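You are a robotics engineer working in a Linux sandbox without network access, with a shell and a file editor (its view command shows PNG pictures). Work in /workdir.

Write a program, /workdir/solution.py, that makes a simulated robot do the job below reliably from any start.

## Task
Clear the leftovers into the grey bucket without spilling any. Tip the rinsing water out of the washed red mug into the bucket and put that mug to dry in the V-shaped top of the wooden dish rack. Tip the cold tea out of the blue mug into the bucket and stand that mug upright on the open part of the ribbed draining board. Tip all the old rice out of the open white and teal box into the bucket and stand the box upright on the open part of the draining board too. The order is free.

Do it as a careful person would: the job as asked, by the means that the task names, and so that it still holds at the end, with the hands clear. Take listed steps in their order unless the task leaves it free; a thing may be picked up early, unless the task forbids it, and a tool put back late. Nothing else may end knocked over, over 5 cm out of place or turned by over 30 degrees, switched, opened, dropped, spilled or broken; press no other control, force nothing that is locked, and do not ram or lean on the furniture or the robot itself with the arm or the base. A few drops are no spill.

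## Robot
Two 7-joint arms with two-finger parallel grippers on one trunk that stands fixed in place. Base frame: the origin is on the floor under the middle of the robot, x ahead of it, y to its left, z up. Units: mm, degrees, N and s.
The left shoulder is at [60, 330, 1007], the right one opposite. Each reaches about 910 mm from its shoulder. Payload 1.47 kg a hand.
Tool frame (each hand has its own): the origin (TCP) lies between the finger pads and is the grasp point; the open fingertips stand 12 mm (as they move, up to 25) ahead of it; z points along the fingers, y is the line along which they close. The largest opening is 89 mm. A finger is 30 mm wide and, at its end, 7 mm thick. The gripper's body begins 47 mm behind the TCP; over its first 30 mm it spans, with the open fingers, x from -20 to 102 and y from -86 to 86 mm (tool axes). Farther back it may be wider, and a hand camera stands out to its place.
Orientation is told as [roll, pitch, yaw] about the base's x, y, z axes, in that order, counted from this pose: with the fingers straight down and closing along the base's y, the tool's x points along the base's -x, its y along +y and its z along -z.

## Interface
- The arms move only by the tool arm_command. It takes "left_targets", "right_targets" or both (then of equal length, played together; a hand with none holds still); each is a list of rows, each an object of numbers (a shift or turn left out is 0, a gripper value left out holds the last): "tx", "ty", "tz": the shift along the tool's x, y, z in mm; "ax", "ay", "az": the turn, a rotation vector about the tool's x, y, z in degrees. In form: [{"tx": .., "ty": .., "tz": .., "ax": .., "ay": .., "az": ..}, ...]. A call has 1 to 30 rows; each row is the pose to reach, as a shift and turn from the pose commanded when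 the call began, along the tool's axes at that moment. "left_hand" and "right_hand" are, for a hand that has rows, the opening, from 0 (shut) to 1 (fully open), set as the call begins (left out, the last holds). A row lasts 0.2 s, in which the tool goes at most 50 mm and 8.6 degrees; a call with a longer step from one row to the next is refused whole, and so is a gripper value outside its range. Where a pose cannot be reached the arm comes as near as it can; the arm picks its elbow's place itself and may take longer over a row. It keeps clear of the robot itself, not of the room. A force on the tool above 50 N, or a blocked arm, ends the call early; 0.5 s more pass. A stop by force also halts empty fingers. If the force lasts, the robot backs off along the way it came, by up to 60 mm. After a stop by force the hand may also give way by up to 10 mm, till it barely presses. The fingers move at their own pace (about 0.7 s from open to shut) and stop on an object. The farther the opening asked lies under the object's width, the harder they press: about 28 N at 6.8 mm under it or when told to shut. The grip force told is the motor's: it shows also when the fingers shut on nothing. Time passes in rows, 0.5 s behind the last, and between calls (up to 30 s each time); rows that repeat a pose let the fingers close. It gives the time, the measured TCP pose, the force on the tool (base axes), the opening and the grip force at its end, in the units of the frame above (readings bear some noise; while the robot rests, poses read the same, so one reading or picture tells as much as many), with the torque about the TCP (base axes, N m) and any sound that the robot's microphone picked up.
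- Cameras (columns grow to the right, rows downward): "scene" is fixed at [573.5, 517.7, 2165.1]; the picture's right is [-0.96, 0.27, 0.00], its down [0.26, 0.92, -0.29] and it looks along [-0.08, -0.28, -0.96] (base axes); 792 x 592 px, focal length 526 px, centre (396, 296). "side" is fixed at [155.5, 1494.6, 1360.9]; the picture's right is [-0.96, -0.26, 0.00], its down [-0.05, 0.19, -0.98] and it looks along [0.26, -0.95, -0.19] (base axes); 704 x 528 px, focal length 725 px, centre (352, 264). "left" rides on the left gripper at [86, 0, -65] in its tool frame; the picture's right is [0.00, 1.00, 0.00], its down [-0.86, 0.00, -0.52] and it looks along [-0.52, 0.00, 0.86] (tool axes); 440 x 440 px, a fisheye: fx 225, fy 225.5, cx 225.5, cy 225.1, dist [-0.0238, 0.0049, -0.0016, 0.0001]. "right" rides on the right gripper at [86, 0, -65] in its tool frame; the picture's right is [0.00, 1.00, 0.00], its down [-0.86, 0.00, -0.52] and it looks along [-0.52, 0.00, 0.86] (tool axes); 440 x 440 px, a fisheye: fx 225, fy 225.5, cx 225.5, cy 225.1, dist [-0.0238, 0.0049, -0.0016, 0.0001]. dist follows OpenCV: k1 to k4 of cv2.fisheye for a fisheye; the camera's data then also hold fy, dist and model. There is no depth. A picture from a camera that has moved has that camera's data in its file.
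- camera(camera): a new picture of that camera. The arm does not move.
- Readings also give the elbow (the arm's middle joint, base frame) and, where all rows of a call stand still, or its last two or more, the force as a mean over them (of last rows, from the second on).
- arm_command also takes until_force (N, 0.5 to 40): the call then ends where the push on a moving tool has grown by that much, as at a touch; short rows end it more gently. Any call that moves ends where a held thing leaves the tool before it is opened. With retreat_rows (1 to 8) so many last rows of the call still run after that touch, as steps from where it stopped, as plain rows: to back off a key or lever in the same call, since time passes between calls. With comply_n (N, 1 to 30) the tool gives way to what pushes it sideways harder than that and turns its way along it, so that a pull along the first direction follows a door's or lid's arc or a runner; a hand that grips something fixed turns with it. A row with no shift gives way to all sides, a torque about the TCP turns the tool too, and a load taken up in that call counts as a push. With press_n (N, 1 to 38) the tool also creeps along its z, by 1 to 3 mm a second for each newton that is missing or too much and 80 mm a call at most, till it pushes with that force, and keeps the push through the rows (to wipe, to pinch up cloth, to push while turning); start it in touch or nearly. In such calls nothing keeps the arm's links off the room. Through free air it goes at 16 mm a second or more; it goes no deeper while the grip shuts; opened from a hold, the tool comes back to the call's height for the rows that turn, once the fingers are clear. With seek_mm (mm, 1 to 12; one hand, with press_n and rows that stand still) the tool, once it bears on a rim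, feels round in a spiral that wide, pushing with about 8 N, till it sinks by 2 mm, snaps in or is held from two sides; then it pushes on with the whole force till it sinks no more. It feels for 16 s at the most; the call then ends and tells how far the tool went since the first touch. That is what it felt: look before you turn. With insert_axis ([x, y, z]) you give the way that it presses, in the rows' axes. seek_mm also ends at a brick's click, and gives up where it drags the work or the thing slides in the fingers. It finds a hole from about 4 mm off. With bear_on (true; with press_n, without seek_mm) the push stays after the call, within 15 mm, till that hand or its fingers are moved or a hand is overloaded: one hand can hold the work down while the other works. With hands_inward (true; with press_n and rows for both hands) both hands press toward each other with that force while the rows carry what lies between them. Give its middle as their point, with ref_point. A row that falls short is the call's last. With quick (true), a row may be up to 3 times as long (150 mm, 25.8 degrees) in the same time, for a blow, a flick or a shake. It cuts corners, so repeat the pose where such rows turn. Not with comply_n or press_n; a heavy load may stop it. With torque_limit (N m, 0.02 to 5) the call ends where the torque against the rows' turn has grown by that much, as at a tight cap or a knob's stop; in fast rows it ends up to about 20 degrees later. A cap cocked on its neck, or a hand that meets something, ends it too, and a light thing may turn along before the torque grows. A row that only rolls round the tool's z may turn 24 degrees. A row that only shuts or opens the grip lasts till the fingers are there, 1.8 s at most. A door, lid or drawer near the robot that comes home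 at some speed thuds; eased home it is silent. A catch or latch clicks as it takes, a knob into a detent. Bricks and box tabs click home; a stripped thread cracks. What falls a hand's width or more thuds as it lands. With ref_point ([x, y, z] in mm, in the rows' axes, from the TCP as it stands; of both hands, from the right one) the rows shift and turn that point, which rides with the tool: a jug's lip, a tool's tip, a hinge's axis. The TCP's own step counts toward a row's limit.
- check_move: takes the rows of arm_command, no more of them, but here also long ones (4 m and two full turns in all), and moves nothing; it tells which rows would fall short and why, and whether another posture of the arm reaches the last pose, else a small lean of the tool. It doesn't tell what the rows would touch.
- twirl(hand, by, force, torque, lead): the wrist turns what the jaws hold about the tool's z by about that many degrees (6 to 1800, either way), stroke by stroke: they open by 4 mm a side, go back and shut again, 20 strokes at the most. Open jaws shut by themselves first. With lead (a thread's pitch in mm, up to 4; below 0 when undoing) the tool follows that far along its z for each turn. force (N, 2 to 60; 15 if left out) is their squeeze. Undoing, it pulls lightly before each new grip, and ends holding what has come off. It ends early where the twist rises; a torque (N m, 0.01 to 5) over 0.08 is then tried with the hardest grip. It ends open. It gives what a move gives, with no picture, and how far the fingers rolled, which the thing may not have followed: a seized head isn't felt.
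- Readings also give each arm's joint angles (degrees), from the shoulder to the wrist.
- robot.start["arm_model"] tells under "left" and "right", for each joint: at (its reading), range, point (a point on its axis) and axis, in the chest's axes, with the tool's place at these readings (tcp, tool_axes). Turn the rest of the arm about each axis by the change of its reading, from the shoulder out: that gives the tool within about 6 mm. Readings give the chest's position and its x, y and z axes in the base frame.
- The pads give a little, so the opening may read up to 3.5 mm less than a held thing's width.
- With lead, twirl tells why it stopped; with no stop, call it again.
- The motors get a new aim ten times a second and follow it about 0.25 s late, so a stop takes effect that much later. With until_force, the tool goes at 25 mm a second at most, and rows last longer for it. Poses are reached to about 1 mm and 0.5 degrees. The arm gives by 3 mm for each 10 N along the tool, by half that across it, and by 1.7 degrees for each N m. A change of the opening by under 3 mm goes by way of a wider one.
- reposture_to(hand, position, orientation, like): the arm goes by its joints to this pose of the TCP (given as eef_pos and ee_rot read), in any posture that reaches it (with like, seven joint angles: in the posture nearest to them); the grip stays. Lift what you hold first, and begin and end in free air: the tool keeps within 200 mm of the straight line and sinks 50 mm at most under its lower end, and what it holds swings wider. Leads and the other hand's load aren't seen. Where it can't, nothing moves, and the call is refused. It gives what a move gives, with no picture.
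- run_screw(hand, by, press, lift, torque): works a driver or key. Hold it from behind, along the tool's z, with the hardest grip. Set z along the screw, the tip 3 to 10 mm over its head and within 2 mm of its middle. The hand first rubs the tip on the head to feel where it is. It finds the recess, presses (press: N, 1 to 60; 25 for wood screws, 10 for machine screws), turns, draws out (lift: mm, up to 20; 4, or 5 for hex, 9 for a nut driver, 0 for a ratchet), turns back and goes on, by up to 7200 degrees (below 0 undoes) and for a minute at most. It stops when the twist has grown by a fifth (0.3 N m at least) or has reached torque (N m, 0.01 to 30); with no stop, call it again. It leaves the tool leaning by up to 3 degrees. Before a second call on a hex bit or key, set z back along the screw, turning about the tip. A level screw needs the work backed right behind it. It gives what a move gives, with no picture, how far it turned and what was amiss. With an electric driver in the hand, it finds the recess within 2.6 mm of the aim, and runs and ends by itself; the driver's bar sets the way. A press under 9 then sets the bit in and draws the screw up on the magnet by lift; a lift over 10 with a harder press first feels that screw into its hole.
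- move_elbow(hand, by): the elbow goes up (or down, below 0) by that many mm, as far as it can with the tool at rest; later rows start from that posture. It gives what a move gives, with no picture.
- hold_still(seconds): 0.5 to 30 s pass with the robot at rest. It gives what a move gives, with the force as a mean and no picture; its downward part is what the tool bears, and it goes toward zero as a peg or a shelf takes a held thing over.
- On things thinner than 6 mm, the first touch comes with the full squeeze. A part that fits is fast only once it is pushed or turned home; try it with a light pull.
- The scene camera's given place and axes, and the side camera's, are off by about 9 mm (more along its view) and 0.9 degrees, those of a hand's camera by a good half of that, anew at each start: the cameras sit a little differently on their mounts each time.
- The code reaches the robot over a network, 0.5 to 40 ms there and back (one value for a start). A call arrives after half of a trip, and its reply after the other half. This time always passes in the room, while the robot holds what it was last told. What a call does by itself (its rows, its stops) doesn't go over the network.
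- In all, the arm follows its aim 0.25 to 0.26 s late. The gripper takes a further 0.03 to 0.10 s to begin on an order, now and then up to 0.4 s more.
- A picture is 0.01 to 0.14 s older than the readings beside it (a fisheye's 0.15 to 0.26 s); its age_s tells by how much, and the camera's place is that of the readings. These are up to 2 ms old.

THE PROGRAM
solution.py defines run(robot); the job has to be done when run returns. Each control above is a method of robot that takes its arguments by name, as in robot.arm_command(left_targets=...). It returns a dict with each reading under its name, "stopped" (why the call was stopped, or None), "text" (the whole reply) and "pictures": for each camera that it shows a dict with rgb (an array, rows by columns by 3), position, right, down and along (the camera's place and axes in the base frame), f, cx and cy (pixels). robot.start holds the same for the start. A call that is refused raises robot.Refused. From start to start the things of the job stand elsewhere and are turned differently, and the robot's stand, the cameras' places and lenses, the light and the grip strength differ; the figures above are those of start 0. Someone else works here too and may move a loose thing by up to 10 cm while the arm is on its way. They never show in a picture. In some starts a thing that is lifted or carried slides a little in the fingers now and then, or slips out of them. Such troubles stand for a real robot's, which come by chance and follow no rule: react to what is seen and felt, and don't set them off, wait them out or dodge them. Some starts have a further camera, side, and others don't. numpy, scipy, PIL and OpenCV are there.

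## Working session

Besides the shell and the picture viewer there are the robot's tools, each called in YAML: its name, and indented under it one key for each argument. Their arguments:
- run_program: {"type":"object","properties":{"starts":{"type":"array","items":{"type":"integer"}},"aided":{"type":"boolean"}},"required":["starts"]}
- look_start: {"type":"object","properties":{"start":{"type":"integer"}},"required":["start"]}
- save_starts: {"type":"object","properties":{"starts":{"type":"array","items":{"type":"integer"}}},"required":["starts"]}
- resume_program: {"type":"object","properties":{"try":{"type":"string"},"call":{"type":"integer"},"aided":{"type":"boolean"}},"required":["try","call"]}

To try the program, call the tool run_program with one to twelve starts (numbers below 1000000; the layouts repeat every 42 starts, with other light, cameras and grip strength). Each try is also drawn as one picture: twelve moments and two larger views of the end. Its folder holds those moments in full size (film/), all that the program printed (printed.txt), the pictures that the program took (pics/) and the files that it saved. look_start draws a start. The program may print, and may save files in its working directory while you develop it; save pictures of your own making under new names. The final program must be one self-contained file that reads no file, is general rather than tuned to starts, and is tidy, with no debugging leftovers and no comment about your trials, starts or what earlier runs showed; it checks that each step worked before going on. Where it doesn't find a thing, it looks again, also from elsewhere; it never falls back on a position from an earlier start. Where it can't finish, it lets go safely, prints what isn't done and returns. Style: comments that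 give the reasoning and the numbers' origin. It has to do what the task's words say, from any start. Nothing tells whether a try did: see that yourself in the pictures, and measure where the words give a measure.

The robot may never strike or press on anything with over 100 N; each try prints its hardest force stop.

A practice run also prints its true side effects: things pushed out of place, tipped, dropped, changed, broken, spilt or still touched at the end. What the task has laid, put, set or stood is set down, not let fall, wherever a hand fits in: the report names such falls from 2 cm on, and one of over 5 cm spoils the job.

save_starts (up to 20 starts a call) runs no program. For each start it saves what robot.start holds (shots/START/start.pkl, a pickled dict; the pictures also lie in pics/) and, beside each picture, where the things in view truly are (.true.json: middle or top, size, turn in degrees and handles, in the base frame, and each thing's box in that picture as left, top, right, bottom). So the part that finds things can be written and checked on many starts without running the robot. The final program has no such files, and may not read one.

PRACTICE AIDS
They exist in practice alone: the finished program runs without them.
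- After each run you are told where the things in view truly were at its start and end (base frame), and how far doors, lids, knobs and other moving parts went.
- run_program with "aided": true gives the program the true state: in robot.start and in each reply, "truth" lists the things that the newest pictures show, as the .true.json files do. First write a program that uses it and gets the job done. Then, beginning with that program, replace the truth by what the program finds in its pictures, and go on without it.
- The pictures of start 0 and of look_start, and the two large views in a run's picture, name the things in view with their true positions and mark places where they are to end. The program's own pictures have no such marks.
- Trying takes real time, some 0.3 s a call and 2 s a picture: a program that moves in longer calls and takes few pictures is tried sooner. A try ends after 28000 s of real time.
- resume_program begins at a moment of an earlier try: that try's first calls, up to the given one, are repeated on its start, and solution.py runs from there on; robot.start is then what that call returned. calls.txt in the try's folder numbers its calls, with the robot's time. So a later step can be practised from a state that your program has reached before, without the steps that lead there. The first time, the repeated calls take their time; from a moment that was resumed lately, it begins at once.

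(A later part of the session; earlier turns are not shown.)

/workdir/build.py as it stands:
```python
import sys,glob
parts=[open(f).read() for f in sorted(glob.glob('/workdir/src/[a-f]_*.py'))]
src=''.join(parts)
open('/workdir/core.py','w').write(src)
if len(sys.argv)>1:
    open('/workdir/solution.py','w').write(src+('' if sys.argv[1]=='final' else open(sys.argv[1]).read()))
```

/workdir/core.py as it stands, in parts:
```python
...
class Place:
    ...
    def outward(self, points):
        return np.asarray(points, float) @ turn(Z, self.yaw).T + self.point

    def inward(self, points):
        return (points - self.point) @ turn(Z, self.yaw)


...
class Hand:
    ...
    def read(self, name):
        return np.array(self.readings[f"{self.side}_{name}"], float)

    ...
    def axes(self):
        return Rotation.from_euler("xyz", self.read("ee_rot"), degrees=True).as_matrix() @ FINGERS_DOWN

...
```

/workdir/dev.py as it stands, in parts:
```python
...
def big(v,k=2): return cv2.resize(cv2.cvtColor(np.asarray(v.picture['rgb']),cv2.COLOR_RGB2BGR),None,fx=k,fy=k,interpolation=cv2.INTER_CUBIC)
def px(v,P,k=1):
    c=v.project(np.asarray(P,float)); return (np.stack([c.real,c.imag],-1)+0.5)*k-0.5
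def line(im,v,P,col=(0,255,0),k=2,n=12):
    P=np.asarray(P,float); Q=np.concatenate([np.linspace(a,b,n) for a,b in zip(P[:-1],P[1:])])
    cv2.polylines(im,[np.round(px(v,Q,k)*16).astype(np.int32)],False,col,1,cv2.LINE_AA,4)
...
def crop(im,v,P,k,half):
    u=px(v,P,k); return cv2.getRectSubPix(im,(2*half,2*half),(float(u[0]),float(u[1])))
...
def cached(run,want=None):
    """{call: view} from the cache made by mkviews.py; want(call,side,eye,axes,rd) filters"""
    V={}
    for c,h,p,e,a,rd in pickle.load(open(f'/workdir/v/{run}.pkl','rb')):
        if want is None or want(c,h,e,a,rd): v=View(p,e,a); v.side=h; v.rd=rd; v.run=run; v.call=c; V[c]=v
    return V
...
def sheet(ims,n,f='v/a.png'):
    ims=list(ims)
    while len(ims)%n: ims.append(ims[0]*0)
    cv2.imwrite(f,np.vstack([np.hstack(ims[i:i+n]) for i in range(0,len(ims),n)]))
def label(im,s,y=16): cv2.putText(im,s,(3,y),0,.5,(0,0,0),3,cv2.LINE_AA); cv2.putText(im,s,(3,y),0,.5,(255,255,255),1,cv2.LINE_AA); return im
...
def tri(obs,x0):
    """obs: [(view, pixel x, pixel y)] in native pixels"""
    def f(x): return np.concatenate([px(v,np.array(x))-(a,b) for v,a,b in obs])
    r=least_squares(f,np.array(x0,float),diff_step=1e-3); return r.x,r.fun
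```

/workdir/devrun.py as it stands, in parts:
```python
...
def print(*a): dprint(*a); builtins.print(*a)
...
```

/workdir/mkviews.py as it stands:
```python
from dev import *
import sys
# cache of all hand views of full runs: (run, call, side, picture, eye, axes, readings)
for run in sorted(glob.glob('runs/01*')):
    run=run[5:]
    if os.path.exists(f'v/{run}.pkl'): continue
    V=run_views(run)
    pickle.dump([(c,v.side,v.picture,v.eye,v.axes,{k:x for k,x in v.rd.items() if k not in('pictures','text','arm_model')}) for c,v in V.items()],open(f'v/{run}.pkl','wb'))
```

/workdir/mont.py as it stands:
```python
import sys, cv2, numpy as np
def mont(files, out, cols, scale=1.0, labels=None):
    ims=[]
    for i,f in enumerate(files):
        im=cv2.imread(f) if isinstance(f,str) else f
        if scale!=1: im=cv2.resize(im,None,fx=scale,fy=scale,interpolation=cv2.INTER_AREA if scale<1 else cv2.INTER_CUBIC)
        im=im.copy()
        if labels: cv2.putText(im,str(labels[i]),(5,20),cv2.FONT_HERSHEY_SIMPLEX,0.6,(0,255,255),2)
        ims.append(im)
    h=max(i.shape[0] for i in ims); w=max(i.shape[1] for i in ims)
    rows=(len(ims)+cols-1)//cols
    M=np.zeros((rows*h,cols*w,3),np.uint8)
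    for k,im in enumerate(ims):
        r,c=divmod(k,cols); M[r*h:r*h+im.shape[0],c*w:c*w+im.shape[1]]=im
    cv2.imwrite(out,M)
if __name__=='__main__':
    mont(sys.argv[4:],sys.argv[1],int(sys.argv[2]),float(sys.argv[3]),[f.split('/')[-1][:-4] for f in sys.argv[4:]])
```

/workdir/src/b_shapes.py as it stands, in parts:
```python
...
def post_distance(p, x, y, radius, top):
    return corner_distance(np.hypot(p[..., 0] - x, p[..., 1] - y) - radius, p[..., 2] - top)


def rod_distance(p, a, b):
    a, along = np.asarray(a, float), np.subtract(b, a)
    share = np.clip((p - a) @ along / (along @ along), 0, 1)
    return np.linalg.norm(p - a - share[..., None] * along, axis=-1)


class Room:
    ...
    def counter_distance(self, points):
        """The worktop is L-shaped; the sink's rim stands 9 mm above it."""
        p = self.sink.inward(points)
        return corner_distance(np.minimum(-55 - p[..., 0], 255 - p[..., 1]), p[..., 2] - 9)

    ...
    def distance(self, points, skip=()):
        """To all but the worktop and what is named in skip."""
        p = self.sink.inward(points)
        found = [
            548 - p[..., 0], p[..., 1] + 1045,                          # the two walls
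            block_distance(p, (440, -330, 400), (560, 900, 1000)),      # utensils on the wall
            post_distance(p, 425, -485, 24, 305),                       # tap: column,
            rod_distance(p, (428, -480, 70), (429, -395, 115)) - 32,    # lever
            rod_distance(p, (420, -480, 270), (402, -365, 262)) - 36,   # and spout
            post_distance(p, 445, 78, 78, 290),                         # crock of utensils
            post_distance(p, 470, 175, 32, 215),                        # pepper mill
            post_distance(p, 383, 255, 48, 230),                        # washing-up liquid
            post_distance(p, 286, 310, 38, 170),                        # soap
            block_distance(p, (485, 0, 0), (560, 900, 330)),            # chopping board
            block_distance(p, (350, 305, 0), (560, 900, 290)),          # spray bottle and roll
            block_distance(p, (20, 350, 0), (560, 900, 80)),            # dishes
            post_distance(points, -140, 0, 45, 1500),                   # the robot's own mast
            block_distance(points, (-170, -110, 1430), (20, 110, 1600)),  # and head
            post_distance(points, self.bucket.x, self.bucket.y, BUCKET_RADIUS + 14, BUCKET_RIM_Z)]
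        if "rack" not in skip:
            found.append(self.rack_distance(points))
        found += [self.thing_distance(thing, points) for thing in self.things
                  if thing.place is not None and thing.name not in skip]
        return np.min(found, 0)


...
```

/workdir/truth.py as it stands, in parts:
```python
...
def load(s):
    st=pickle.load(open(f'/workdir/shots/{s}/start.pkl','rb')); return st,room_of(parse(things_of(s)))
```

View /workdir/v/a.png

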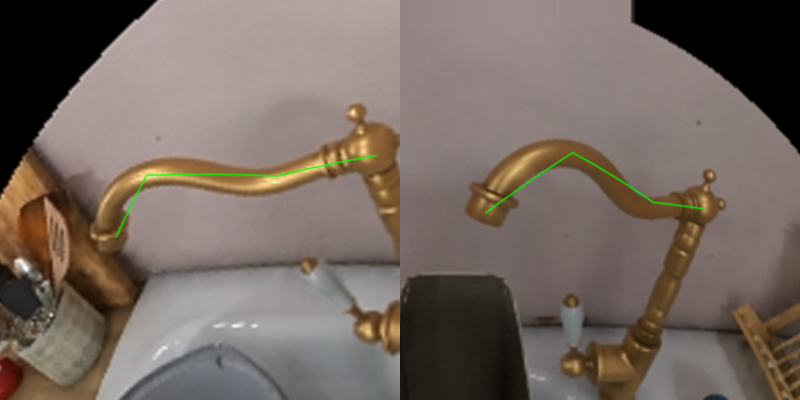

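```bash
cd /workdir; python3 - <<'E'
import re
s=open('src/b_shapes.py').read()
old=s[s.index("            post_distance(p, 425, -485, 24, 305),"):s.index("            post_distance(p, 445, 78")]
new='''            post_distance(p, 428, -478, 24, 310),                       # tap: column,
            post_distance(p, 430, -408, 36, 168),                       # lever
            rod_distance(p, (428, -478, 285), (377, -305, 297)) - 33,   # and swan neck
'''
open('src/b_shapes.py','w').write(s.replace(old,new))
E
python3 build.py; cat >> dev.py <<'E'
def rays(v,step=2):
    r,c=np.mgrid[0:440:step,0:440:step]; p=v.picture; u=np.stack([(c-p['cx'])/p['f'],(r-p['cy'])/p['fy']],-1).reshape(-1,1,2)
    td=np.linalg.norm(u,axis=-1)[:,0]; th=td.copy(); k=p['dist']
    for _ in range(6): th=td/(1+k[0]*th**2+k[1]*th**4+k[2]*th**6+k[3]*th**8)
    d=np.column_stack([u[:,0]/np.maximum(td,1e-9)[:,None]*np.sin(th)[:,None],np.cos(th)])
    return d@v.axes.T,r.shape
def march(v,f,k=2):
    d,sh=rays(v); t=np.full(len(d),40.)
    for _ in range(60): t=np.minimum(t+np.maximum(f(v.eye+t[:,None]*d),0),2000)
    t=cv2.resize(t.reshape(sh).astype(np.float32),None,fx=2*k,fy=2*k,interpolation=cv2.INTER_NEAREST)
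    e=(cv2.dilate(t,np.ones((2,2)))-cv2.erode(t,np.ones((2,2))))>t*0.06
    im=big(v,k); im[e]=(0,255,0); return im
E
python3 - <<'E'
from dev import *
st,room=load(1); V=cached('010_start1',lambda c,*a:c<45)
print({c:(v.side,v.eye.round()) for c,v in V.items()})
K=list(V)
sheet([march(V[c],lambda p:np.minimum(room.distance(p),room.counter_distance(p))) for c in (K[0],K[6],K[1],K[7])],2)
E
```

```text
{5: ('left', array([ 321.,  594., 1404.])), 9: ('right', array([ 406.,  -60., 1367.])), 12: ('right', array([ 530., -141., 1340.])), 16: ('right', array([ 424., -280., 1395.])), 19: ('right', array([ 320., -284., 1305.])), 24: ('left', array([ 389.,  179., 1376.])), 27: ('left', array([ 499.,  409., 1398.])), 30: ('left', array([ 276.,  483., 1312.])), 34: ('right', array([ 482., -205., 1152.])), 41: ('right', array([ 480.,   91., 1225.]))}
```

View /workdir/v/a.png

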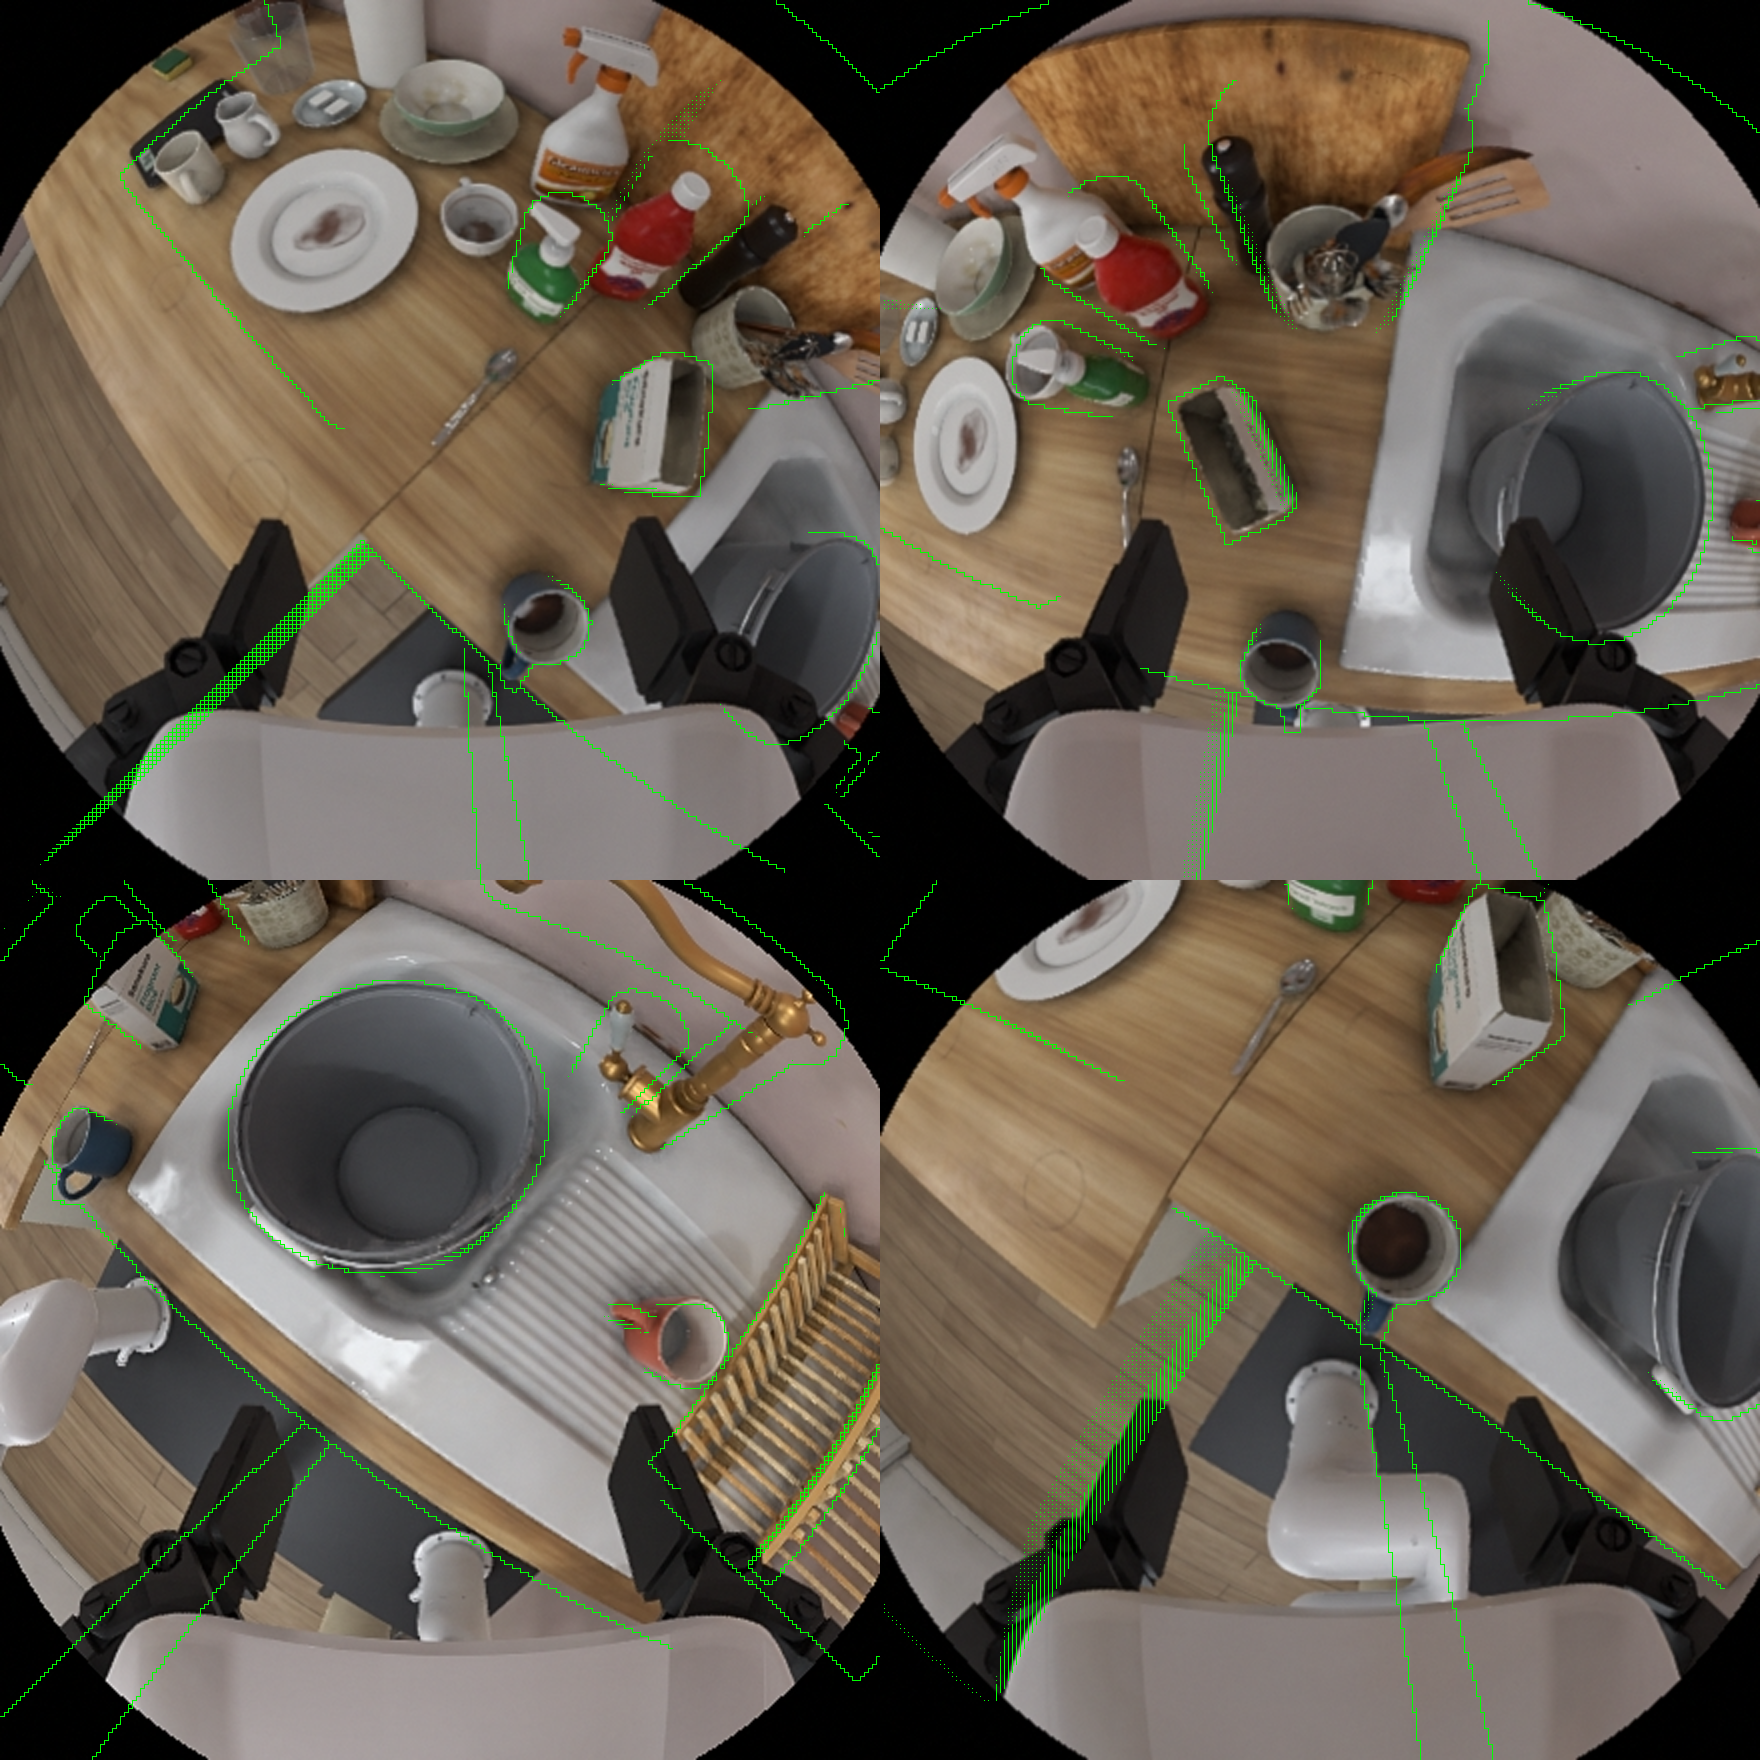

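```bash
cd /workdir; python3 - <<'E'
from dev import *
st,room=load(1); V=cached('010_start1',lambda c,*a:c in(16,24,27,107))
T=room.sink.outward([460,-20,260]); ims=[]
for c,v in V.items():
    k=np.linalg.norm(T-v.eye)/200; im=big(v,k)
    line(im,v,room.sink.outward([(445,78,100),(460,-20,260)]),k=k)
    ims.append(label(crop(im,v,T,k,200),f'{c} {room.sink.inward(v.eye).round()}'))
sheet(ims,4)
E
```

```text
(no output)
```

View /workdir/v/a.png

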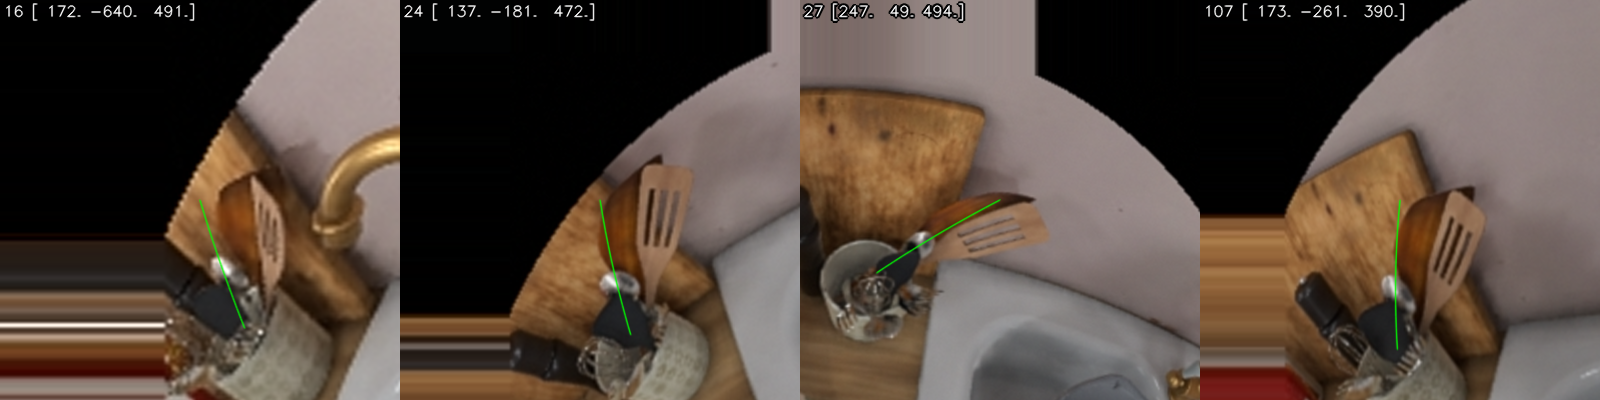

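```bash
cd /workdir; python3 - <<'E'
from dev import *
st,room=load(1); V=cached('010_start1',lambda c,*a:c in(16,24,27,107))
T=room.sink.outward([460,-20,260])
def nat(c,a,b):
    v=V[c]; k=np.linalg.norm(T-v.eye)/200; u=px(v,T,k)+(a%400-199.5,b-199.5); return (v,*((u+.5)/k-.5))
for n,o in (('front corner',[(24,644,166),(27,1050,237),(107,1455,190),(16,252,176)]),('back corner',[(24,692,170),(27,1038,203),(107,1486,205)]),('dark tip',[(24,661,156),(27,1035,200),(107,1474,187)]),('board',[(27,985,112),(107,1410,131)]),('black',[(24,618,298),(27,915,250),(107,1395,298)])):
    x,f=tri([nat(*a) for a in o],T); print(n,room.sink.inward(x),f)
E
```

```text
front corner [457.4 -71.6 251.4] [ 6.3 -0.5  0.9 -7.3 -1.6  1.8 -4.6  6.1]
back corner [506.8 -73.3 205.4] [-5.2 -5.2 -3.1  5.6  2.8 -0.3]
dark tip [501.8 -65.3 229.4] [-0.2 -1.  -0.3  0.3 -0.2  0.5]
board [541.8   1.8 292.3] [-0.1  0.2  0.  -0.2]
black [447.1  39.5 164.2] [-0.1 -2.5 -0.3 -0.1 -1.   2. ]
```

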